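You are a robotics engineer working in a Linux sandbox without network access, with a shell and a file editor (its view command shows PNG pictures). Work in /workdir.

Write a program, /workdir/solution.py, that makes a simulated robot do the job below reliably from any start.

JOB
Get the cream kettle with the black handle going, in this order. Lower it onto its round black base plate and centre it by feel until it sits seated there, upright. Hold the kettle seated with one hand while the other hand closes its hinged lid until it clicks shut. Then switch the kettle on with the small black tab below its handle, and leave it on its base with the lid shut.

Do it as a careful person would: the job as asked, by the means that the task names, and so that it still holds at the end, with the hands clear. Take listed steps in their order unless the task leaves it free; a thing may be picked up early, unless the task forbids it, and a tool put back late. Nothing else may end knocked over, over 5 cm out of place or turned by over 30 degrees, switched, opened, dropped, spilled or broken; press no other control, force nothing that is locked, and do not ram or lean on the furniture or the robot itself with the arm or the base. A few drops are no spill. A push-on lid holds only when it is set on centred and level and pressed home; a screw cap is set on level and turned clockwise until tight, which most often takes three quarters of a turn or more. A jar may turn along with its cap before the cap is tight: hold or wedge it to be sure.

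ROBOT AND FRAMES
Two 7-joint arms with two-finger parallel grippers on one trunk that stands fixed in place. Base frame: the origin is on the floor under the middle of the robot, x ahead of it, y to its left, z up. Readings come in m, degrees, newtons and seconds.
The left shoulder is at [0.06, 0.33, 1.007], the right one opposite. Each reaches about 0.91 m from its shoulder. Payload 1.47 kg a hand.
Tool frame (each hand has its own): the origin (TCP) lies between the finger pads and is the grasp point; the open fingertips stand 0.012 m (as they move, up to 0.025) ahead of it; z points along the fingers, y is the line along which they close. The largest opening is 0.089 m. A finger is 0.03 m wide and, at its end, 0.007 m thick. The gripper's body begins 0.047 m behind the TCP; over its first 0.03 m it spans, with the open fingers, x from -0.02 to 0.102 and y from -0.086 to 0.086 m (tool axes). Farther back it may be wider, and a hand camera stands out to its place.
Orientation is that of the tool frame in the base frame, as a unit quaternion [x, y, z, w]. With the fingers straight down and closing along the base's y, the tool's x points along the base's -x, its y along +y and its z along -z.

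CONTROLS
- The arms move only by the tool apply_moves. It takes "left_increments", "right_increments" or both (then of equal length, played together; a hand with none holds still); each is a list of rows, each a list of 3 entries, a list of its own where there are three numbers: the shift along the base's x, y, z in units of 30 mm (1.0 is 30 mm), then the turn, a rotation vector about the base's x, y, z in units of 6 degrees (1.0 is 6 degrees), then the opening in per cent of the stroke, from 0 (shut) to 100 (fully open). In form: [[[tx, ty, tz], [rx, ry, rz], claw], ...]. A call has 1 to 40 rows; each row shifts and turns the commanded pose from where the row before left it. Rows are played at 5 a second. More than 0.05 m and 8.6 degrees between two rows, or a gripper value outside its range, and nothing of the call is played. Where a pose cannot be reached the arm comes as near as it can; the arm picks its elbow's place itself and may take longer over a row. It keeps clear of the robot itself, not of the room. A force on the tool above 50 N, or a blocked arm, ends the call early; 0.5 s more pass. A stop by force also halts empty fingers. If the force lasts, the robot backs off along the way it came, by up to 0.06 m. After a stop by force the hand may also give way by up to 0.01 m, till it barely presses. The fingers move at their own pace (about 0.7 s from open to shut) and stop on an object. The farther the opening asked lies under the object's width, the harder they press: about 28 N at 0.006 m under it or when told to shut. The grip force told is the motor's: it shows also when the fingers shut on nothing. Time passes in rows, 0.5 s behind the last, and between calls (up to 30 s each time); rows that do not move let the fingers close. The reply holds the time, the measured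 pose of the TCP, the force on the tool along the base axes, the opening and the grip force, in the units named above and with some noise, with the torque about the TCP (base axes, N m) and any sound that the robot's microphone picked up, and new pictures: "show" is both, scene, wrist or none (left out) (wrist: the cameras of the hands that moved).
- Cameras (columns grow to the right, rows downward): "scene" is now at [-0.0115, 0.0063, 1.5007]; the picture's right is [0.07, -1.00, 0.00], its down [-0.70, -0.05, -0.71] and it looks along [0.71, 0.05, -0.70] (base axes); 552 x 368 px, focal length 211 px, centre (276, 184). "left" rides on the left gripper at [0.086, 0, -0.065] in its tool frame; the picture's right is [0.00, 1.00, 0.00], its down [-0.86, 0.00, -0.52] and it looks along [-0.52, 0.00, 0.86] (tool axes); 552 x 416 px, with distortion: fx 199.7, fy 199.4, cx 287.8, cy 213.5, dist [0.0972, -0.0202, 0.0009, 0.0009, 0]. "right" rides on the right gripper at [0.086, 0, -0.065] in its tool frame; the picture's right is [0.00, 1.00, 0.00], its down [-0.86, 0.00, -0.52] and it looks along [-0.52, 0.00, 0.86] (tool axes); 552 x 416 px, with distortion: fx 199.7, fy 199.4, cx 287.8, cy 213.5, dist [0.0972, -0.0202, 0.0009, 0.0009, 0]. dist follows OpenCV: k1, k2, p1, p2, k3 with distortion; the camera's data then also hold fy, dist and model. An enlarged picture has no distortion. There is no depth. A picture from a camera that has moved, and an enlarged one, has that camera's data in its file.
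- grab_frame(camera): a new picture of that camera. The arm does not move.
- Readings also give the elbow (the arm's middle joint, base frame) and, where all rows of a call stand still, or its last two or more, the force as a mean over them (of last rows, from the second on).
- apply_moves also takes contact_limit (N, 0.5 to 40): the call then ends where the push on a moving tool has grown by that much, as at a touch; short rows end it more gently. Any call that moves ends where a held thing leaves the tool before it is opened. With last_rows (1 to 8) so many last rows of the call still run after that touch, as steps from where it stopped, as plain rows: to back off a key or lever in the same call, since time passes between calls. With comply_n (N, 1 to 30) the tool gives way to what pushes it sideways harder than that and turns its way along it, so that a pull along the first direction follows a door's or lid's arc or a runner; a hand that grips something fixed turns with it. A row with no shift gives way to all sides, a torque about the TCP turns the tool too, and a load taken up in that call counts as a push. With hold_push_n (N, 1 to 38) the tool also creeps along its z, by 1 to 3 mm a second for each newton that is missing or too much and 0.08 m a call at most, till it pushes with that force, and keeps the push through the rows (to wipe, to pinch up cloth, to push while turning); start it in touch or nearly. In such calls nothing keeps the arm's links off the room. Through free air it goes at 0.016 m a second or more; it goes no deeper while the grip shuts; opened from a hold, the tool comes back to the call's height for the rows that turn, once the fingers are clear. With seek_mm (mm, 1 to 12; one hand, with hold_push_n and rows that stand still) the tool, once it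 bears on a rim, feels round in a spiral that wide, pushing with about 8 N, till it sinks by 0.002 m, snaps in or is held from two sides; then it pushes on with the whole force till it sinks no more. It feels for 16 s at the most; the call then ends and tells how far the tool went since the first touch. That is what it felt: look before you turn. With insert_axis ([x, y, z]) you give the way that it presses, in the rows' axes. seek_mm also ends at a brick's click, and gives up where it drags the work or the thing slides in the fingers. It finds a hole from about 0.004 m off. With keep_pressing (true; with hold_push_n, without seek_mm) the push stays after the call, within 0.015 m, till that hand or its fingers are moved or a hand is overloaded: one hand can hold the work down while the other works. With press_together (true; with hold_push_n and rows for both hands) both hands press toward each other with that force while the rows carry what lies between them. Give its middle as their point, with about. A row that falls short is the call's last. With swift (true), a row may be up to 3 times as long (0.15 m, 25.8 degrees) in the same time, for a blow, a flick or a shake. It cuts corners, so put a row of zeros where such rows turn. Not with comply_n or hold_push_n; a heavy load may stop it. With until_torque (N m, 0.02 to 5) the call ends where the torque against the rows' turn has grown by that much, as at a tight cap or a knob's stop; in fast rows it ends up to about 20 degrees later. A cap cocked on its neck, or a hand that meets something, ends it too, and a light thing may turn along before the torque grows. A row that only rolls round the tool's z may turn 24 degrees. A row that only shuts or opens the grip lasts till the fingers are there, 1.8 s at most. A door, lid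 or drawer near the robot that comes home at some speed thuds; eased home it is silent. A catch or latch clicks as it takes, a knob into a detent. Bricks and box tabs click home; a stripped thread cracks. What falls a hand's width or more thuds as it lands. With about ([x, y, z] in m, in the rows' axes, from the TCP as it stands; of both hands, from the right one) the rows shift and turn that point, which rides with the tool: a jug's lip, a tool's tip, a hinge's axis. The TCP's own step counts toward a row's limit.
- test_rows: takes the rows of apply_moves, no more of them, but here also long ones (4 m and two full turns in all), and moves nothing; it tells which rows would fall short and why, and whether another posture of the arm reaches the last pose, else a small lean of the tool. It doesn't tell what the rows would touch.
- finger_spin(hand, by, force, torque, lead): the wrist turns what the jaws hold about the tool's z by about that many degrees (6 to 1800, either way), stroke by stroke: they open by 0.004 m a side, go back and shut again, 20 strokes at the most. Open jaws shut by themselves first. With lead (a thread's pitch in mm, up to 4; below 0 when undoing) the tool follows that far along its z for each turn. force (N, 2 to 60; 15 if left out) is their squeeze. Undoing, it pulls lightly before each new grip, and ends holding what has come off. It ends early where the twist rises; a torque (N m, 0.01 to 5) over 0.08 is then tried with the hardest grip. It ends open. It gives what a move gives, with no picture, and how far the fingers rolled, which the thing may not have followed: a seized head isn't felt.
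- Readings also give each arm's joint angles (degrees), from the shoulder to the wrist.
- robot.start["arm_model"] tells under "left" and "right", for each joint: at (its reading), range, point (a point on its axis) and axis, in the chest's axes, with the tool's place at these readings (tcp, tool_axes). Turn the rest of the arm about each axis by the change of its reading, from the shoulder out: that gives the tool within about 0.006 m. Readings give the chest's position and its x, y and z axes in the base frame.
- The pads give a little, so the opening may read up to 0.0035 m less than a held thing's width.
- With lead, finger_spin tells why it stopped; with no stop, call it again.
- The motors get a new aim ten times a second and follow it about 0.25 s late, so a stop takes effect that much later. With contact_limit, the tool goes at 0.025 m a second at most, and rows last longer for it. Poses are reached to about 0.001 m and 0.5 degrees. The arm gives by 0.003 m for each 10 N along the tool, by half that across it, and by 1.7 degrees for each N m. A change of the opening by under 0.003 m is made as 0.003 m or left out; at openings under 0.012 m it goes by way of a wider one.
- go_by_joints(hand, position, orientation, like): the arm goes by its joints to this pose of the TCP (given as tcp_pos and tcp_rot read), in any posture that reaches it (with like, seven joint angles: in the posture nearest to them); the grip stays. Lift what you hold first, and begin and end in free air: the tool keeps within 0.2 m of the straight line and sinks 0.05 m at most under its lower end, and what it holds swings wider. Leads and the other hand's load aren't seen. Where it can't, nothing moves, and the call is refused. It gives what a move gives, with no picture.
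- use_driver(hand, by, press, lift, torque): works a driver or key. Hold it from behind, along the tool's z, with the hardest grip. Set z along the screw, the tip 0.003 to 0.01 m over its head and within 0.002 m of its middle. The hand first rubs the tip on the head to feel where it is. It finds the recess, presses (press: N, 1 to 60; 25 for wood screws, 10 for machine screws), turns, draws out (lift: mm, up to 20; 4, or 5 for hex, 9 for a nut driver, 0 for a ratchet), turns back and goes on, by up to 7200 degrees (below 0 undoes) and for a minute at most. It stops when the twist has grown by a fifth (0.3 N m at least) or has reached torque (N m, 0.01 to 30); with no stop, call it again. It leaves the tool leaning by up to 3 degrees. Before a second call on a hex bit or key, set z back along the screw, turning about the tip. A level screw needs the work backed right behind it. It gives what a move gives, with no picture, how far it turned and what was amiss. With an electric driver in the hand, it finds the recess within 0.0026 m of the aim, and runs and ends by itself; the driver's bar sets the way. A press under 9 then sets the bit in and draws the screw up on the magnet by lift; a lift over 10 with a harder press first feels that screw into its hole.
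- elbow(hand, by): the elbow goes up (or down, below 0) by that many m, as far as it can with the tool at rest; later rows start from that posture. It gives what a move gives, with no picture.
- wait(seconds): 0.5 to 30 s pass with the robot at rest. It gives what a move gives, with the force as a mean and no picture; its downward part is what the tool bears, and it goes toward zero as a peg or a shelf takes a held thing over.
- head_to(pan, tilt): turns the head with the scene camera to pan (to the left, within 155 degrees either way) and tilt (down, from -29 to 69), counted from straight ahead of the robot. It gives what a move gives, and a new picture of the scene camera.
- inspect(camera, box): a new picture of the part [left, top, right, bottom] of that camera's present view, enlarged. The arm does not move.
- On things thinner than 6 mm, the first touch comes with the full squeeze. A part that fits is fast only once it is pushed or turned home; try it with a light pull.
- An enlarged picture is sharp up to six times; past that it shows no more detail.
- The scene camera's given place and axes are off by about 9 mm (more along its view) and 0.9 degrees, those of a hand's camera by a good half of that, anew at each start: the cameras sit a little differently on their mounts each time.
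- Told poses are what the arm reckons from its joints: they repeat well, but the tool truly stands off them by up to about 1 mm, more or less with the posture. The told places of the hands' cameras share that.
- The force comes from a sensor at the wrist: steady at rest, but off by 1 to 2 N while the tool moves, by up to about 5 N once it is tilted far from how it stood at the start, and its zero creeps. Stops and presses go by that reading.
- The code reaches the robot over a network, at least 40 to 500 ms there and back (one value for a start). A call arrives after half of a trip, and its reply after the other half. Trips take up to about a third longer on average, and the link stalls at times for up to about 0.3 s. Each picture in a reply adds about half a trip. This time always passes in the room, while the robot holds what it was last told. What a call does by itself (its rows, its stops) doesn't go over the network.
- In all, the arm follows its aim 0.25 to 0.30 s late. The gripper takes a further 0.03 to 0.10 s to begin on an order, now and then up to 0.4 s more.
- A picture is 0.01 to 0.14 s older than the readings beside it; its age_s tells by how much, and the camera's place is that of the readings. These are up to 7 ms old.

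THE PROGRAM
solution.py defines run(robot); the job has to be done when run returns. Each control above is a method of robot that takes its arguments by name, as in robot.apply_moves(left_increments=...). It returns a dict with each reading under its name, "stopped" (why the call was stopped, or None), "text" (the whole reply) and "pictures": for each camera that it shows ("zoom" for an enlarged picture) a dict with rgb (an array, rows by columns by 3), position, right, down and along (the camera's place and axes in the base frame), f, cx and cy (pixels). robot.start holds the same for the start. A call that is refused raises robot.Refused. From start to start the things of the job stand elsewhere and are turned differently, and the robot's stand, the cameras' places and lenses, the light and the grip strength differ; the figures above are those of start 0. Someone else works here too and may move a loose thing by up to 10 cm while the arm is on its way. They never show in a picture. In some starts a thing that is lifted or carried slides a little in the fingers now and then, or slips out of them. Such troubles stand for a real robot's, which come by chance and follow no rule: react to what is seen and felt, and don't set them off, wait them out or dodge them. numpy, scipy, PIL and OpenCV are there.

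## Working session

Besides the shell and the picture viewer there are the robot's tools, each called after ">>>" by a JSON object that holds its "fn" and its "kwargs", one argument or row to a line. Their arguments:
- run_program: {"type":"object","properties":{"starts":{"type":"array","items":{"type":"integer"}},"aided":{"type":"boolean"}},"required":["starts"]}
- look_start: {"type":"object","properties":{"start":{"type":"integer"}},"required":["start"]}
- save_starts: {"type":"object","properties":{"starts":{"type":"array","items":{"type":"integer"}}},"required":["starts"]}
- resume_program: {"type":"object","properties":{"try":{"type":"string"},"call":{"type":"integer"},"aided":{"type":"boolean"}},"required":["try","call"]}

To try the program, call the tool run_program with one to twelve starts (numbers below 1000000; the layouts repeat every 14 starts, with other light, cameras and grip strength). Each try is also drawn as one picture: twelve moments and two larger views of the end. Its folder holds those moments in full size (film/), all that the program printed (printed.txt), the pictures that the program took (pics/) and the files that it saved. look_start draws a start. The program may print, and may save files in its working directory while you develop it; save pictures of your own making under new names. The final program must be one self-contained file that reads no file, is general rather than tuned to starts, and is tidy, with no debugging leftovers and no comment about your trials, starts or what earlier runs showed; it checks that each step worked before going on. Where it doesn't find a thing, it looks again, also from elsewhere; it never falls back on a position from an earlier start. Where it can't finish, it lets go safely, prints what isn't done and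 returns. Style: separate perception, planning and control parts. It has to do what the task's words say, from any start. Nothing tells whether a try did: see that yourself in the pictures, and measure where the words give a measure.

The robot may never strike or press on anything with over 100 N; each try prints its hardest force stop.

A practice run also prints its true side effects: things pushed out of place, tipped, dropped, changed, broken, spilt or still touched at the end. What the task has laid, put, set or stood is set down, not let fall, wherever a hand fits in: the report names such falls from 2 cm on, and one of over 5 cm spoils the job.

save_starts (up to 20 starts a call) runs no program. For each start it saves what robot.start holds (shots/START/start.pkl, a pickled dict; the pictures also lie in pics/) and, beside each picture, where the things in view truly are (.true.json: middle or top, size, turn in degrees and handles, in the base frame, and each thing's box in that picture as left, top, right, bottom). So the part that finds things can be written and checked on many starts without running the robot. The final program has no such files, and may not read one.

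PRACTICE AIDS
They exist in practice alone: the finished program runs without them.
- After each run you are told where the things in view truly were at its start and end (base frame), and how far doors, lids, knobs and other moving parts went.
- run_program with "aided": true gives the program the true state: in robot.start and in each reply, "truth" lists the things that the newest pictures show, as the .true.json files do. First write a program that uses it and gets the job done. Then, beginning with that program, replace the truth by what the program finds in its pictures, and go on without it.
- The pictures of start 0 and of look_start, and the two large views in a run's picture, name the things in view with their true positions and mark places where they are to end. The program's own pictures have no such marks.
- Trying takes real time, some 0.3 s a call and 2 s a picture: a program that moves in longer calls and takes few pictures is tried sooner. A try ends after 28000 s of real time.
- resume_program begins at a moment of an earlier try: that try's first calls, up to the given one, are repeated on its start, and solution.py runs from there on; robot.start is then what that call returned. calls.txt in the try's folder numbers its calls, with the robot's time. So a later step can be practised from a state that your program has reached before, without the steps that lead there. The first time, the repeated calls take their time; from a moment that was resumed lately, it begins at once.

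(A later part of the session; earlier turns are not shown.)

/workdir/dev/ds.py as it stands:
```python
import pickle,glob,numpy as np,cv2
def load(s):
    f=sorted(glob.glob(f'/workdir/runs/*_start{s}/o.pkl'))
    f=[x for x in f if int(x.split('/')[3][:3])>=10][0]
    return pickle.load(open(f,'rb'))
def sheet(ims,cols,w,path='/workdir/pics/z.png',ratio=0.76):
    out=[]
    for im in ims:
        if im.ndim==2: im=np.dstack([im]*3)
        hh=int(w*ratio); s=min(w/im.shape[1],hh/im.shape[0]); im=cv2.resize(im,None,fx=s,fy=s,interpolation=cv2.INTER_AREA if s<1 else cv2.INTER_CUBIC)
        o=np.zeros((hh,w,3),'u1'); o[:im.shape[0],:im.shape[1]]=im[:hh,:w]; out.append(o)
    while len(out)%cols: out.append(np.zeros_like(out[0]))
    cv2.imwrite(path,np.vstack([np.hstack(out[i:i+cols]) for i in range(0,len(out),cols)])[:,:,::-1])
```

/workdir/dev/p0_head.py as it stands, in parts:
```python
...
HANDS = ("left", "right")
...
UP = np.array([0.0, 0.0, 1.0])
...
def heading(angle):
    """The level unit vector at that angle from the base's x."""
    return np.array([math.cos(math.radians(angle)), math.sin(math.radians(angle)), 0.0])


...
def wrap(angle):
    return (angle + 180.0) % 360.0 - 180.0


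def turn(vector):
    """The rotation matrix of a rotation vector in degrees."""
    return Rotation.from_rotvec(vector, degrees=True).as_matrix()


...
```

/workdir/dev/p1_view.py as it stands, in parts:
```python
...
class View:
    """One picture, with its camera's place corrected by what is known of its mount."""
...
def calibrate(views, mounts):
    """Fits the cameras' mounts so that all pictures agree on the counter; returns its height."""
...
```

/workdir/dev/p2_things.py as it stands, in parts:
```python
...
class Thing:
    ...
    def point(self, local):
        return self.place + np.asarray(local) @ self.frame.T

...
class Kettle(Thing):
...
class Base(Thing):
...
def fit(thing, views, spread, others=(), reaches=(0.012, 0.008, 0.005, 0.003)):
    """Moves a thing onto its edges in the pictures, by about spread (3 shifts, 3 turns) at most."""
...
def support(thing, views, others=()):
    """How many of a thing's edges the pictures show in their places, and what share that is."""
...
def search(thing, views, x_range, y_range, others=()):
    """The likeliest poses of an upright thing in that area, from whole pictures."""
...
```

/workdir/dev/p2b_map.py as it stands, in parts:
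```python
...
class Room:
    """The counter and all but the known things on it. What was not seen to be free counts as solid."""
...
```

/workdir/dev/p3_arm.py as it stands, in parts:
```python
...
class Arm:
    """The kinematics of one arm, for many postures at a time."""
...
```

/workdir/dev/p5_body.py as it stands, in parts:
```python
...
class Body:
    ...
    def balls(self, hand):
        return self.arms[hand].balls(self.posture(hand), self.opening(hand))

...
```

>>> {"fn": "run_program", "kwargs": {
  "starts": [0,1,2,3,4,5,6]
}}

```text
start 0: the program ran to its end; ended at 55 s after 34 calls; force stops 0; side effects: none; picture: runs/011_start0/film.png
truly, at the start (base frame, m): kettle middle [0.492, 0.106, 0.958], turned 172.0 degrees; kettle base top [0.869, 0.089, 0.877], turned -95.0 degrees; kettle lid middle [0.47, 0.109, 1.116], turned to 82.0 degrees (shut 0.0, open 82.0); kettle switch middle [0.482, 0.206, 0.882], turned to 0.0 degrees (shut 0.0, open 14.0); microwave power dial middle [0.511, 0.426, 1.054], turned to 180.0 degrees (shut 0.0, open 180.0)
truly, at the end (base frame, m): kettle middle [0.492, 0.106, 0.958], turned 172.0 degrees; kettle base top [0.869, 0.089, 0.877], turned -95.0 degrees; kettle lid middle [0.47, 0.109, 1.116], turned to 82.0 degrees (shut 0.0, open 82.0); kettle switch middle [0.482, 0.206, 0.882], turned to 0.0 degrees (shut 0.0, open 14.0); microwave power dial middle [0.511, 0.426, 1.054], turned to 180.0 degrees (shut 0.0, open 180.0)
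truly, parts that move: kettle lid turns from 0 (shut) to 82 (open) degrees: 82 at the start, 82 to 82 on the way, 82 at the end; kettle switch turns from 0 (shut) to 14 (open) degrees: 0 at the start, 0 to 0 on the way, 0 at the end; microwave power dial turns from 0 (shut) to 180 (open) degrees: 180 at the start, 180 to 180 on the way, 180 at the end; coffee machine lid turns from 0 (shut) to 100 (open) degrees: -0 at the start, -0 to -0 on the way, -0 at the end; microwave timer dial turns from 0 (shut) to 300 (open) degrees: 0 at the start, 0 to 0 on the way, 0 at the end
[0.51334426 0.01694239 0.88      ]
55.1

start 1: the program ran to its end; ended at 55 s after 35 calls; force stops 0; side effects: none; picture: runs/011_start1/film.png
truly, at the start (base frame, m): kettle middle [0.56, -0.17, 0.958], turned -43.0 degrees; kettle base top [0.622, -0.511, 0.877], turned 54.0 degrees; kettle lid middle [0.577, -0.185, 1.116], turned to 82.0 degrees (shut 0.0, open 82.0); kettle switch middle [0.512, -0.257, 0.882], turned to 0.0 degrees (shut 0.0, open 14.0)
truly, at the end (base frame, m): kettle middle [0.56, -0.17, 0.958], turned -43.0 degrees; kettle base top [0.622, -0.511, 0.877], turned 54.0 degrees; kettle lid middle [0.577, -0.185, 1.116], turned to 82.0 degrees (shut 0.0, open 82.0); kettle switch middle [0.512, -0.257, 0.882], turned to 0.0 degrees (shut 0.0, open 14.0)
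truly, parts that move: kettle lid turns from 0 (shut) to 82 (open) degrees: 82 at the start, 82 to 82 on the way, 82 at the end; kettle switch turns from 0 (shut) to 14 (open) degrees: 0 at the start, 0 to 0 on the way, 0 at the end; microwave power dial turns from 0 (shut) to 180 (open) degrees: 180 at the start, 180 to 180 on the way, 180 at the end; microwave timer dial turns from 0 (shut) to 300 (open) degrees: 0 at the start, 0 to 0 on the way, 0 at the end; coffee machine lid turns from 0 (shut) to 100 (open) degrees: -0 at the start, -0 to -0 on the way, -0 at the end
[ 0.59593287 -0.27806078  0.83      ]
54.8

start 2: the program ran to its end; ended at 61 s after 33 calls; force stops 0; side effects: none; picture: runs/011_start2/film.png
truly, at the start (base frame, m): kettle middle [0.508, -0.02, 0.958], turned -86.0 degrees; kettle base top [0.677, 0.271, 0.877], turned 177.0 degrees; kettle lid middle [0.51, -0.042, 1.116], turned to 82.0 degrees (shut 0.0, open 82.0); kettle switch middle [0.414, -0.051, 0.882], turned to 0.0 degrees (shut 0.0, open 14.0); microwave power dial middle [0.511, 0.426, 1.054], turned to 180.0 degrees (shut 0.0, open 180.0)
truly, at the end (base frame, m): kettle middle [0.508, -0.02, 0.958], turned -86.0 degrees; kettle base top [0.677, 0.271, 0.877], turned 177.0 degrees; kettle lid middle [0.51, -0.042, 1.116], turned to 82.0 degrees (shut 0.0, open 82.0); kettle switch middle [0.414, -0.051, 0.882], turned to 0.0 degrees (shut 0.0, open 14.0); microwave power dial middle [0.511, 0.426, 1.054], turned to 180.0 degrees (shut 0.0, open 180.0)
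truly, parts that move: kettle lid turns from 0 (shut) to 82 (open) degrees: 82 at the start, 82 to 82 on the way, 82 at the end; kettle switch turns from 0 (shut) to 14 (open) degrees: 0 at the start, 0 to 0 on the way, 0 at the end; microwave power dial turns from 0 (shut) to 180 (open) degrees: 180 at the start, 180 to 180 on the way, 180 at the end; coffee machine lid turns from 0 (shut) to 100 (open) degrees: -0 at the start, -0 to -0 on the way, -0 at the end; microwave timer dial turns from 0 (shut) to 300 (open) degrees: 0 at the start, 0 to 0 on the way, 0 at the end
[ 0.56227254 -0.00122564  0.85      ]
61.0

start 3: the program ran to its end; ended at 62 s after 34 calls; force stops 0; side effects: none; picture: runs/011_start3/film.png
truly, at the start (base frame, m): kettle middle [0.484, -0.044, 0.958], turned 6.0 degrees; kettle base top [0.666, 0.26, 0.877], turned 102.0 degrees; kettle lid middle [0.506, -0.041, 1.116], turned to 82.0 degrees (shut 0.0, open 82.0); kettle switch middle [0.519, -0.137, 0.882], turned to 0.0 degrees (shut 0.0, open 14.0); microwave power dial middle [0.511, 0.426, 1.054], turned to 180.0 degrees (shut 0.0, open 180.0)
truly, at the end (base frame, m): kettle middle [0.484, -0.044, 0.958], turned 6.0 degrees; kettle base top [0.666, 0.26, 0.877], turned 102.0 degrees; kettle lid middle [0.506, -0.041, 1.116], turned to 82.0 degrees (shut 0.0, open 82.0); kettle switch middle [0.519, -0.137, 0.882], turned to 0.0 degrees (shut 0.0, open 14.0); microwave power dial middle [0.511, 0.426, 1.054], turned to 180.0 degrees (shut 0.0, open 180.0)
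truly, parts that move: kettle lid turns from 0 (shut) to 82 (open) degrees: 82 at the start, 82 to 82 on the way, 82 at the end; kettle switch turns from 0 (shut) to 14 (open) degrees: 0 at the start, 0 to 0 on the way, 0 at the end; microwave power dial turns from 0 (shut) to 180 (open) degrees: 180 at the start, 180 to 180 on the way, 180 at the end; coffee machine lid turns from 0 (shut) to 100 (open) degrees: -0 at the start, -0 to -0 on the way, -0 at the end; microwave timer dial turns from 0 (shut) to 300 (open) degrees: 0 at the start, 0 to 0 on the way, 0 at the end
[ 0.53484439 -0.01785527  0.88      ]
61.4

start 4: the program ran to its end; ended at 53 s after 34 calls; force stops 0; side effects: none; picture: runs/011_start4/film.png
truly, at the start (base frame, m): kettle middle [0.492, 0.017, 0.958], turned -84.0 degrees; kettle base top [0.586, 0.257, 0.877], turned 96.0 degrees; kettle lid middle [0.494, -0.005, 1.116], turned to 82.0 degrees (shut 0.0, open 82.0); kettle switch middle [0.398, -0.018, 0.882], turned to 0.0 degrees (shut 0.0, open 14.0); microwave power dial middle [0.51, 0.427, 1.054], turned to 180.0 degrees (shut 0.0, open 180.0); microwave timer dial middle [0.51, 0.427, 0.957], turned to 0.0 degrees (shut 0.0, open 300.0)
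truly, at the end (base frame, m): kettle middle [0.492, 0.017, 0.958], turned -84.0 degrees; kettle base top [0.586, 0.257, 0.877], turned 96.0 degrees; kettle lid middle [0.494, -0.005, 1.116], turned to 82.0 degrees (shut 0.0, open 82.0); kettle switch middle [0.398, -0.018, 0.882], turned to 0.0 degrees (shut 0.0, open 14.0); microwave power dial middle [0.51, 0.427, 1.054], turned to 180.0 degrees (shut 0.0, open 180.0)
truly, parts that move: kettle lid turns from 0 (shut) to 82 (open) degrees: 82 at the start, 82 to 82 on the way, 82 at the end; kettle switch turns from 0 (shut) to 14 (open) degrees: 0 at the start, 0 to 0 on the way, 0 at the end; microwave power dial turns from 0 (shut) to 180 (open) degrees: 180 at the start, 180 to 180 on the way, 180 at the end; microwave timer dial turns from 0 (shut) to 300 (open) degrees: 0 at the start, 0 to 0 on the way, 0 at the end; coffee machine lid turns from 0 (shut) to 100 (open) degrees: -0 at the start, -0 to -0 on the way, -0 at the end
[0.56388876 0.00145694 0.84      ]
53.1

start 5: the program ran to its end; ended at 59 s after 35 calls; force stops 0; side effects: none; picture: runs/011_start5/film.png
truly, at the start (base frame, m): kettle middle [0.461, -0.041, 0.958], turned -29.0 degrees; kettle base top [0.785, 0.045, 0.877], turned -74.0 degrees; kettle lid middle [0.48, -0.051, 1.116], turned to 82.0 degrees (shut 0.0, open 82.0); kettle switch middle [0.435, -0.137, 0.882], turned to 0.0 degrees (shut 0.0, open 14.0); microwave power dial middle [0.511, 0.376, 1.054], turned to 180.0 degrees (shut 0.0, open 180.0)
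truly, at the end (base frame, m): kettle middle [0.461, -0.041, 0.958], turned -29.0 degrees; kettle base top [0.785, 0.045, 0.877], turned -74.0 degrees; kettle lid middle [0.48, -0.051, 1.116], turned to 82.0 degrees (shut 0.0, open 82.0); kettle switch middle [0.435, -0.137, 0.882], turned to 0.0 degrees (shut 0.0, open 14.0); microwave power dial middle [0.511, 0.376, 1.054], turned to 180.0 degrees (shut 0.0, open 180.0)
truly, parts that move: kettle lid turns from 0 (shut) to 82 (open) degrees: 82 at the start, 82 to 82 on the way, 82 at the end; kettle switch turns from 0 (shut) to 14 (open) degrees: 0 at the start, 0 to 0 on the way, 0 at the end; microwave power dial turns from 0 (shut) to 180 (open) degrees: 180 at the start, 180 to 180 on the way, 180 at the end; coffee machine lid turns from 0 (shut) to 100 (open) degrees: -0 at the start, -0 to -0 on the way, -0 at the end; microwave timer dial turns from 0 (shut) to 300 (open) degrees: 0 at the start, 0 to 0 on the way, 0 at the end
[ 0.52185621 -0.04807788  0.92      ]
58.7

start 6: the program ran to its end; ended at 58 s after 34 calls; force stops 0; side effects: none; picture: runs/011_start6/film.png
truly, at the start (base frame, m): kettle middle [0.518, 0.121, 0.958], turned 95.0 degrees; kettle lid middle [0.515, 0.143, 1.116], turned to 82.0 degrees (shut 0.0, open 82.0); kettle switch middle [0.612, 0.154, 0.882], turned to 0.0 degrees (shut 0.0, open 14.0); microwave power dial middle [0.511, 0.426, 1.054], turned to 180.0 degrees (shut 0.0, open 180.0); microwave timer dial middle [0.511, 0.426, 0.957], turned to 0.0 degrees (shut 0.0, open 300.0)
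truly, at the end (base frame, m): kettle middle [0.518, 0.121, 0.958], turned 95.0 degrees; kettle base top [0.725, 0.07, 0.877], turned -101.0 degrees; kettle lid middle [0.515, 0.143, 1.116], turned to 82.0 degrees (shut 0.0, open 82.0); kettle switch middle [0.612, 0.154, 0.882], turned to 0.0 degrees (shut 0.0, open 14.0); microwave power dial middle [0.511, 0.426, 1.054], turned to 180.0 degrees (shut 0.0, open 180.0)
truly, parts that move: kettle lid turns from 0 (shut) to 82 (open) degrees: 82 at the start, 82 to 82 on the way, 82 at the end; kettle switch turns from 0 (shut) to 14 (open) degrees: 0 at the start, 0 to 0 on the way, 0 at the end; microwave power dial turns from 0 (shut) to 180 (open) degrees: 180 at the start, 180 to 180 on the way, 180 at the end; microwave timer dial turns from 0 (shut) to 300 (open) degrees: 0 at the start, 0 to 0 on the way, 0 at the end; coffee machine lid turns from 0 (shut) to 100 (open) degrees: -0 at the start, -0 to -0 on the way, -0 at the end
[0.55090632 0.010946   0.84      ]
57.6
```

>>> {"fn": "run_program", "kwargs": {
  "starts": [7,8,9,10,11,12,13]
}}

```text
start 7: the program ran to its end; ended at 63 s after 36 calls; force stops 0; side effects: none; picture: runs/012_start7/film.png
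truly, at the start (base frame, m): kettle middle [0.455, 0.215, 0.958], turned 176.0 degrees; kettle base top [0.689, 0.194, 0.877], turned -167.0 degrees; kettle lid middle [0.433, 0.216, 1.116], turned to 82.0 degrees (shut 0.0, open 82.0); kettle switch middle [0.437, 0.313, 0.882], turned to 0.0 degrees (shut 0.0, open 14.0); microwave power dial middle [0.511, 0.476, 1.054], turned to 180.0 degrees (shut 0.0, open 180.0); microwave timer dial middle [0.511, 0.476, 0.957], turned to 0.0 degrees (shut 0.0, open 300.0)
truly, at the end (base frame, m): kettle middle [0.455, 0.215, 0.958], turned 176.0 degrees; kettle base top [0.689, 0.194, 0.877], turned -167.0 degrees; kettle lid middle [0.433, 0.216, 1.116], turned to 82.0 degrees (shut 0.0, open 82.0); kettle switch middle [0.437, 0.313, 0.882], turned to 0.0 degrees (shut 0.0, open 14.0); microwave power dial middle [0.511, 0.476, 1.054], turned to 180.0 degrees (shut 0.0, open 180.0)
truly, parts that move: kettle lid turns from 0 (shut) to 82 (open) degrees: 82 at the start, 82 to 82 on the way, 82 at the end; kettle switch turns from 0 (shut) to 14 (open) degrees: 0 at the start, 0 to 0 on the way, 0 at the end; microwave power dial turns from 0 (shut) to 180 (open) degrees: 180 at the start, 180 to 180 on the way, 180 at the end; microwave timer dial turns from 0 (shut) to 300 (open) degrees: 0 at the start, 0 to 0 on the way, 0 at the end; coffee machine lid turns from 0 (shut) to 100 (open) degrees: -0 at the start, -0 to -0 on the way, -0 at the end
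[0.57408944 0.01938462 0.82      ]
62.6

start 8: the program ran to its end; ended at 56 s after 34 calls; force stops 0; side effects: none; picture: runs/012_start8/film.png
truly, at the start (base frame, m): kettle middle [0.464, 0.151, 0.958], turned 108.0 degrees; kettle base top [0.691, -0.001, 0.877], turned -99.0 degrees; kettle lid middle [0.457, 0.171, 1.116], turned to 82.0 degrees (shut 0.0, open 82.0); kettle switch middle [0.549, 0.203, 0.882], turned to 0.0 degrees (shut 0.0, open 14.0); coffee machine lid middle [0.758, -0.27, 1.166], turned to -0.0 degrees (shut 0.0, open 100.0); microwave power dial middle [0.511, 0.376, 1.054], turned to 180.0 degrees (shut 0.0, open 180.0); coffee jug middle [0.691, -0.27, 0.966], turned 180.0 degrees; coffee machine middle [0.752, -0.27, 1.007], turned -90.0 degrees; kettle base middle [0.691, -0.001, 0.871], turned -99.0 degrees
truly, at the end (base frame, m): kettle middle [0.464, 0.151, 0.958], turned 108.0 degrees; kettle base top [0.691, -0.001, 0.877], turned -99.0 degrees; kettle lid middle [0.457, 0.171, 1.116], turned to 82.0 degrees (shut 0.0, open 82.0); kettle switch middle [0.549, 0.203, 0.882], turned to 0.0 degrees (shut 0.0, open 14.0); microwave power dial middle [0.511, 0.376, 1.054], turned to 180.0 degrees (shut 0.0, open 180.0)
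truly, parts that move: kettle lid turns from 0 (shut) to 82 (open) degrees: 82 at the start, 82 to 82 on the way, 82 at the end; kettle switch turns from 0 (shut) to 14 (open) degrees: 0 at the start, 0 to 0 on the way, 0 at the end; coffee machine lid turns from 0 (shut) to 100 (open) degrees: -0 at the start, -0 to -0 on the way, -0 at the end; microwave power dial turns from 0 (shut) to 180 (open) degrees: 180 at the start, 180 to 180 on the way, 180 at the end; microwave timer dial turns from 0 (shut) to 300 (open) degrees: 0 at the start, 0 to 0 on the way, 0 at the end; microwave door turns from 0 (shut) to 100 (open) degrees: 0 at the start, 0 to 0 on the way, 0 at the end
[0.58678069 0.00439303 0.84      ]
55.9

start 9: the program ran to its end; ended at 56 s after 34 calls; force stops 0; side effects: none; picture: runs/012_start9/film.png
truly, at the start (base frame, m): kettle middle [0.437, 0.028, 0.958], turned -59.0 degrees; kettle base top [0.753, 0.074, 0.877], turned -37.0 degrees; kettle lid middle [0.449, 0.01, 1.116], turned to 82.0 degrees (shut 0.0, open 82.0); kettle switch middle [0.367, -0.043, 0.882], turned to 0.0 degrees (shut 0.0, open 14.0); coffee machine lid middle [0.658, -0.22, 1.166], turned to -0.0 degrees (shut 0.0, open 100.0); coffee jug middle [0.591, -0.22, 0.966], turned 180.0 degrees; microwave power dial middle [0.411, 0.426, 1.054], turned to 180.0 degrees (shut 0.0, open 180.0); coffee machine middle [0.652, -0.22, 1.007], turned -90.0 degrees; tea towel middle [0.378, -0.271, 0.863], its own corners [[0.302, -0.381, 0.861], [0.309, -0.382, 0.863], [0.308, -0.374, 0.864], [0.305, -0.372, 0.866]], 27% lying open; coffee machine switch middle [0.535, -0.278, 0.878], turned to -7.0 degrees (shut -7.0, open 7.0); microwave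 timer dial middle [0.411, 0.426, 0.957], turned to 0.0 degrees (shut 0.0, open 300.0)
truly, at the end (base frame, m): kettle middle [0.437, 0.028, 0.958], turned -59.0 degrees; kettle base top [0.753, 0.074, 0.877], turned -37.0 degrees; kettle lid middle [0.449, 0.01, 1.116], turned to 82.0 degrees (shut 0.0, open 82.0); kettle switch middle [0.367, -0.043, 0.882], turned to 0.0 degrees (shut 0.0, open 14.0); microwave power dial middle [0.411, 0.426, 1.054], turned to 180.0 degrees (shut 0.0, open 180.0)
truly, parts that move: kettle lid turns from 0 (shut) to 82 (open) degrees: 82 at the start, 82 to 82 on the way, 82 at the end; kettle switch turns from 0 (shut) to 14 (open) degrees: 0 at the start, 0 to 0 on the way, 0 at the end; coffee machine lid turns from 0 (shut) to 100 (open) degrees: -0 at the start, -0 to -0 on the way, -0 at the end; microwave power dial turns from 0 (shut) to 180 (open) degrees: 180 at the start, 180 to 180 on the way, 180 at the end; coffee machine switch turns from -7 (shut) to 7 (open) degrees: -7 at the start, -7 to -7 on the way, -7 at the end; microwave timer dial turns from 0 (shut) to 300 (open) degrees: 0 at the start, 0 to 0 on the way, 0 at the end
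[ 0.50499146 -0.01719662  0.86      ]
56.1

start 10: the program ran to its end; ended at 54 s after 33 calls; force stops 0; side effects: none; picture: runs/012_start10/film.png
truly, at the start (base frame, m): kettle middle [0.397, 0.073, 0.958], turned -59.0 degrees; kettle base top [0.648, 0.144, 0.877], turned -14.0 degrees; kettle lid middle [0.409, 0.054, 1.116], turned to 82.0 degrees (shut 0.0, open 82.0); kettle switch middle [0.326, 0.003, 0.882], turned to 0.0 degrees (shut 0.0, open 14.0); coffee machine lid middle [0.708, -0.17, 1.166], turned to -0.0 degrees (shut 0.0, open 100.0); tea towel middle [0.428, -0.221, 0.863], its own corners [[0.352, -0.331, 0.861], [0.359, -0.332, 0.863], [0.358, -0.324, 0.864], [0.355, -0.322, 0.866]], 27% lying open; microwave power dial middle [0.461, 0.476, 1.054], turned to 180.0 degrees (shut 0.0, open 180.0)
truly, at the end (base frame, m): kettle middle [0.397, 0.073, 0.958], turned -59.0 degrees; kettle base top [0.648, 0.144, 0.877], turned -14.0 degrees; kettle lid middle [0.409, 0.054, 1.116], turned to 82.0 degrees (shut 0.0, open 82.0); kettle switch middle [0.326, 0.003, 0.882], turned to 0.0 degrees (shut 0.0, open 14.0); microwave power dial middle [0.461, 0.476, 1.054], turned to 180.0 degrees (shut 0.0, open 180.0)
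truly, parts that move: kettle lid turns from 0 (shut) to 82 (open) degrees: 82 at the start, 82 to 82 on the way, 82 at the end; kettle switch turns from 0 (shut) to 14 (open) degrees: 0 at the start, 0 to 0 on the way, 0 at the end; coffee machine lid turns from 0 (shut) to 100 (open) degrees: -0 at the start, -0 to -0 on the way, -0 at the end; microwave power dial turns from 0 (shut) to 180 (open) degrees: 180 at the start, 180 to 180 on the way, 180 at the end; microwave timer dial turns from 0 (shut) to 300 (open) degrees: 0 at the start, 0 to 0 on the way, 0 at the end
[0.53436304 0.00825364 0.89      ]
54.0

start 11: the program ran to its end; ended at 64 s after 34 calls; force stops 0; side effects: none; picture: runs/012_start11/film.png
truly, at the start (base frame, m): kettle middle [0.496, 0.174, 0.958], turned 81.0 degrees; kettle base top [0.799, 0.039, 0.877], turned -177.0 degrees; kettle lid middle [0.499, 0.196, 1.116], turned to 82.0 degrees (shut 0.0, open 82.0); microwave power dial middle [0.511, 0.376, 1.054], turned to 180.0 degrees (shut 0.0, open 180.0); microwave timer dial middle [0.511, 0.376, 0.957], turned to 0.0 degrees (shut 0.0, open 300.0)
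truly, at the end (base frame, m): kettle middle [0.496, 0.174, 0.958], turned 81.0 degrees; kettle base top [0.799, 0.039, 0.877], turned -177.0 degrees; kettle lid middle [0.499, 0.196, 1.116], turned to 82.0 degrees (shut 0.0, open 82.0); kettle switch middle [0.595, 0.183, 0.882], turned to 0.0 degrees (shut 0.0, open 14.0); microwave power dial middle [0.511, 0.376, 1.054], turned to 180.0 degrees (shut 0.0, open 180.0)
truly, parts that move: kettle lid turns from 0 (shut) to 82 (open) degrees: 82 at the start, 82 to 82 on the way, 82 at the end; microwave power dial turns from 0 (shut) to 180 (open) degrees: 180 at the start, 180 to 180 on the way, 180 at the end; microwave timer dial turns from 0 (shut) to 300 (open) degrees: 0 at the start, 0 to 0 on the way, 0 at the end; coffee machine lid turns from 0 (shut) to 100 (open) degrees: -0 at the start, -0 to -0 on the way, -0 at the end; kettle switch turns from 0 (shut) to 14 (open) degrees: 0 at the start, 0 to 0 on the way, 0 at the end; microwave door turns from 0 (shut) to 100 (open) degrees: 0 at the start, 0 to 0 on the way, 0 at the end
[ 0.54553525 -0.00653419  0.85      ]
63.4

start 12: the program ran to its end; ended at 55 s after 36 calls; force stops 0; side effects: none; picture: runs/012_start12/film.png
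truly, at the start (base frame, m): kettle middle [0.437, 0.159, 0.958], turned -79.0 degrees; kettle base top [0.748, 0.076, 0.877], turned 156.0 degrees; kettle lid middle [0.441, 0.138, 1.116], turned to 82.0 degrees (shut 0.0, open 82.0); kettle switch middle [0.346, 0.118, 0.882], turned to 0.0 degrees (shut 0.0, open 14.0); tea towel middle [0.428, -0.271, 0.863], its own corners [[0.352, -0.381, 0.861], [0.359, -0.382, 0.863], [0.358, -0.374, 0.864], [0.355, -0.372, 0.866]], 27% lying open; mug middle [0.43, -0.52, 0.907], turned -10.0 degrees; coffee machine lid middle [0.708, -0.219, 1.166], turned to -0.0 degrees (shut 0.0, open 100.0); microwave power dial middle [0.46, 0.427, 1.054], turned to 180.0 degrees (shut 0.0, open 180.0); coffee jug middle [0.641, -0.22, 0.966], turned 180.0 degrees; coffee machine switch middle [0.585, -0.278, 0.878], turned to -7.0 degrees (shut -7.0, open 7.0)
truly, at the end (base frame, m): kettle middle [0.437, 0.159, 0.958], turned -79.0 degrees; kettle base top [0.748, 0.076, 0.877], turned 156.0 degrees; kettle lid middle [0.441, 0.138, 1.116], turned to 82.0 degrees (shut 0.0, open 82.0); kettle switch middle [0.346, 0.118, 0.882], turned to 0.0 degrees (shut 0.0, open 14.0); microwave power dial middle [0.46, 0.427, 1.054], turned to 180.0 degrees (shut 0.0, open 180.0)
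truly, parts that move: kettle lid turns from 0 (shut) to 82 (open) degrees: 82 at the start, 82 to 82 on the way, 82 at the end; kettle switch turns from 0 (shut) to 14 (open) degrees: 0 at the start, 0 to 0 on the way, 0 at the end; coffee machine lid turns from 0 (shut) to 100 (open) degrees: -0 at the start, -0 to -0 on the way, -0 at the end; microwave power dial turns from 0 (shut) to 180 (open) degrees: 180 at the start, 180 to 180 on the way, 180 at the end; coffee machine switch turns from -7 (shut) to 7 (open) degrees: -7 at the start, -7 to -7 on the way, -7 at the end; microwave timer dial turns from 0 (shut) to 300 (open) degrees: 0 at the start, 0 to 0 on the way, 0 at the end
[ 0.5313189 -0.0615887  0.86     ]
54.8

start 13: the program ran to its end; ended at 55 s after 33 calls; force stops 0; side effects: none; picture: runs/012_start13/film.png
truly, at the start (base frame, m): kettle middle [0.442, 0.014, 0.958], turned -65.0 degrees; kettle base top [0.743, 0.02, 0.877], turned 60.0 degrees; kettle lid middle [0.452, -0.005, 1.116], turned to 82.0 degrees (shut 0.0, open 82.0); kettle switch middle [0.365, -0.048, 0.882], turned to 0.0 degrees (shut 0.0, open 14.0); microwave power dial middle [0.511, 0.426, 1.054], turned to 180.0 degrees (shut 0.0, open 180.0)
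truly, at the end (base frame, m): kettle middle [0.442, 0.014, 0.958], turned -65.0 degrees; kettle base top [0.743, 0.02, 0.877], turned 60.0 degrees; kettle lid middle [0.452, -0.005, 1.116], turned to 82.0 degrees (shut 0.0, open 82.0); kettle switch middle [0.365, -0.048, 0.882], turned to 0.0 degrees (shut 0.0, open 14.0); microwave power dial middle [0.511, 0.426, 1.054], turned to 180.0 degrees (shut 0.0, open 180.0)
truly, parts that move: kettle lid turns from 0 (shut) to 82 (open) degrees: 82 at the start, 82 to 82 on the way, 82 at the end; kettle switch turns from 0 (shut) to 14 (open) degrees: 0 at the start, 0 to 0 on the way, 0 at the end; microwave power dial turns from 0 (shut) to 180 (open) degrees: 180 at the start, 180 to 180 on the way, 180 at the end; coffee machine lid turns from 0 (shut) to 100 (open) degrees: -0 at the start, -0 to -0 on the way, -0 at the end; microwave timer dial turns from 0 (shut) to 300 (open) degrees: 0 at the start, 0 to 0 on the way, 0 at the end
[ 0.57173824 -0.00677208  0.87      ]
54.6
```

```bash
cd /workdir/dev; cat >> p2_things.py <<'E'


def find(thing, views, x_range, y_range, others=()):
    """An upright thing's pose in that area, or None where the pictures do not show it."""
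    spread = (0.02, 0.02, 0.002, 0.1, 0.1, 10.0 if isinstance(thing, Kettle) else 0.0)
    found = [fit(guess, views, spread, others) for guess in search(thing, views, x_range, y_range, others)]
    ratings = np.array([support(guess, views, others) for guess in found])
    best = np.argmax(ratings[:, 0] * ratings[:, 1] ** 2)
    return found[best] if ratings[best, 0] >= 45 and ratings[best, 1] >= 0.55 else None
E
cat >> dl.py <<'E'
import json,os
TRUE={0:(0.492,0.106,172,0.869,0.089),1:(0.56,-0.17,-43,0.622,-0.511),2:(0.508,-0.02,-86,0.677,0.271),3:(0.484,-0.044,6,0.666,0.26),4:(0.492,0.017,-84,0.586,0.257),5:(0.461,-0.041,-29,0.785,0.045),6:(0.518,0.121,95,0.725,0.07),7:(0.455,0.215,176,0.689,0.194),8:(0.464,0.151,108,0.691,-0.001),9:(0.437,0.028,-59,0.753,0.074),10:(0.397,0.073,-59,0.648,0.144),11:(0.496,0.174,81,0.799,0.039),12:(0.437,0.159,-79,0.748,0.076),13:(0.442,0.014,-65,0.743,0.02)}
def truth(s):
    x,y,p,bx,by=TRUE[s]; return Kettle(np.array([x,y,0.86])-0.0315*heading(p),turn(UP*p)),Base(np.array([bx,by,0.86]))
def wviews(s):
    D=pickle.load(open(glob.glob(f'/workdir/runs/01[12]_start{s}/w.pkl')[0],'rb')); arms={a:Arm(D['start'],a) for a in HANDS}
    m={c:np.zeros(6) for c in('left','right','scene')}; V=[]
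    for x in D['data']:
        v=View(x['cam'],x['pic'],m,[arms[a].balls(np.array(x['read'][a+'_joint angles']),0.089) for a in HANDS]); v.rgb=x['pic']['rgb']; V.append(v)
    return V,m,arms
def mapim(room,K,B,k=3):
    H=room.heights; im=cv2.applyColorMap((np.sqrt(np.clip(H,0,0.4)/0.4)*255).astype('u1'),cv2.COLORMAP_TURBO)[:,:,::-1]
    im=cv2.resize(im,None,fx=k,fy=k,interpolation=cv2.INTER_NEAREST).copy()
    def px(p): return (int((p[1]+1)*100*k+k/2),int((p[0]+.4)*100*k+k/2))
    cv2.circle(im,px(K.place),int(7.8*k),(255,255,255),1); cv2.line(im,px(K.place),px(K.point([.14,0,0])),(255,255,255)); cv2.circle(im,px(B.place),9*k,(255,255,255),1)
    return im[50*k:150*k,20*k:180*k][::-1,::-1]
E
cat > t13.py <<'E'
exec(open('dl.py').read())
for s in map(int,sys.argv[1:]):
    V,m,arms=wviews(s); K,B=truth(s); t=time.time(); h=calibrate(V,m)
    k=find(Kettle(UP*h),V[3:],(0.25,1.0),(-0.8,0.8)); b=find(Base(UP*h),V[3:],(0.25,1.0),(-0.8,0.8),[k])
    room=Room(V,h,[k,b]); room.field=room.field.astype('f4')
    print(s,round(h,4),(k.place-K.place)*1000,round(wrap(k.yaw-K.yaw),1),round(support(k,V[3:])[1],2),(b.place-B.place)*1000,round(support(b,V[3:],[k])[1],2),round(time.time()-t))
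    pickle.dump((room,k,b,arms,m),open(f'/tmp/room{s}.pkl','wb'))
E
export OMP_NUM_THREADS=1 OPENBLAS_NUM_THREADS=1; (python3 t13.py 0 1 2 3 4 5 6 > a.txt 2>&1 &  python3 t13.py 7 8 9 10 11 12 13 > b.txt 2>&1; wait); cat a.txt b.txt
cat > t14.py <<'E'
exec(open('dl.py').read())
sheet([mapim(*pickle.load(open(f'/tmp/room{s}.pkl','rb'))[:3]) for s in range(14)],4,480,ratio=0.64)
E
python3 t14.py
```

```text
0 0.8596 [-1.25  0.59 -1.45] -0.5 0.85 [ 1.84  1.63 -3.28] 0.84 14
1 0.8578 [ 0.91  0.31 -4.92] -0.3 0.84 [ 1.87  1.06 -5.62] 0.85 14
2 0.8614 [ 0.66 -0.72 -1.14] -0.4 0.77 [ 1.85  0.95 -0.03] 0.75 14
3 0.8623 [ 0.1   0.86 -0.26] 0.3 0.85 [0.38 0.63 0.72] 0.78 13
4 0.8574 [-0.79 -0.87 -4.44] 0.1 0.8 [ 1.89  1.16 -4.15] 0.65 13
5 0.8609 [ 0.64 -0.49 -1.13] 0.6 0.83 [ 3.69  0.82 -1.11] 0.91 13
6 0.8556 [ 1.73  1.7  -6.59] 0.5 0.83 [ 4.28  2.38 -7.01] 0.78 13
7 0.859 [-1.27  0.43 -1.39] 0.4 0.86 [ 2.84  2.32 -3.21] 0.8 14
8 0.8583 [ 0.4   0.88 -3.65] -0.3 0.85 [ 2.92  1.52 -3.79] 0.84 14
9 0.8581 [ 1.66 -0.64 -3.76] 0.2 0.8 [ 6.08  0.44 -3.85] 0.73 13
10 0.8625 [ 0.51 -0.12  0.68] -0.1 0.83 [ 2.55  1.13 -0.14] 0.78 14
11 0.8608 [ 1.4  -0.72 -1.39] 0.2 0.82 [ 3.27 -0.31 -0.73] 0.91 14
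12 0.8566 [-0.1   0.58 -3.8 ] -0.4 0.85 [ 2.88  0.84 -4.8 ] 0.83 13
13 0.8625 [1.77 0.98 0.63] -0.2 0.83 [4.66 0.66 0.81] 0.85 14
```

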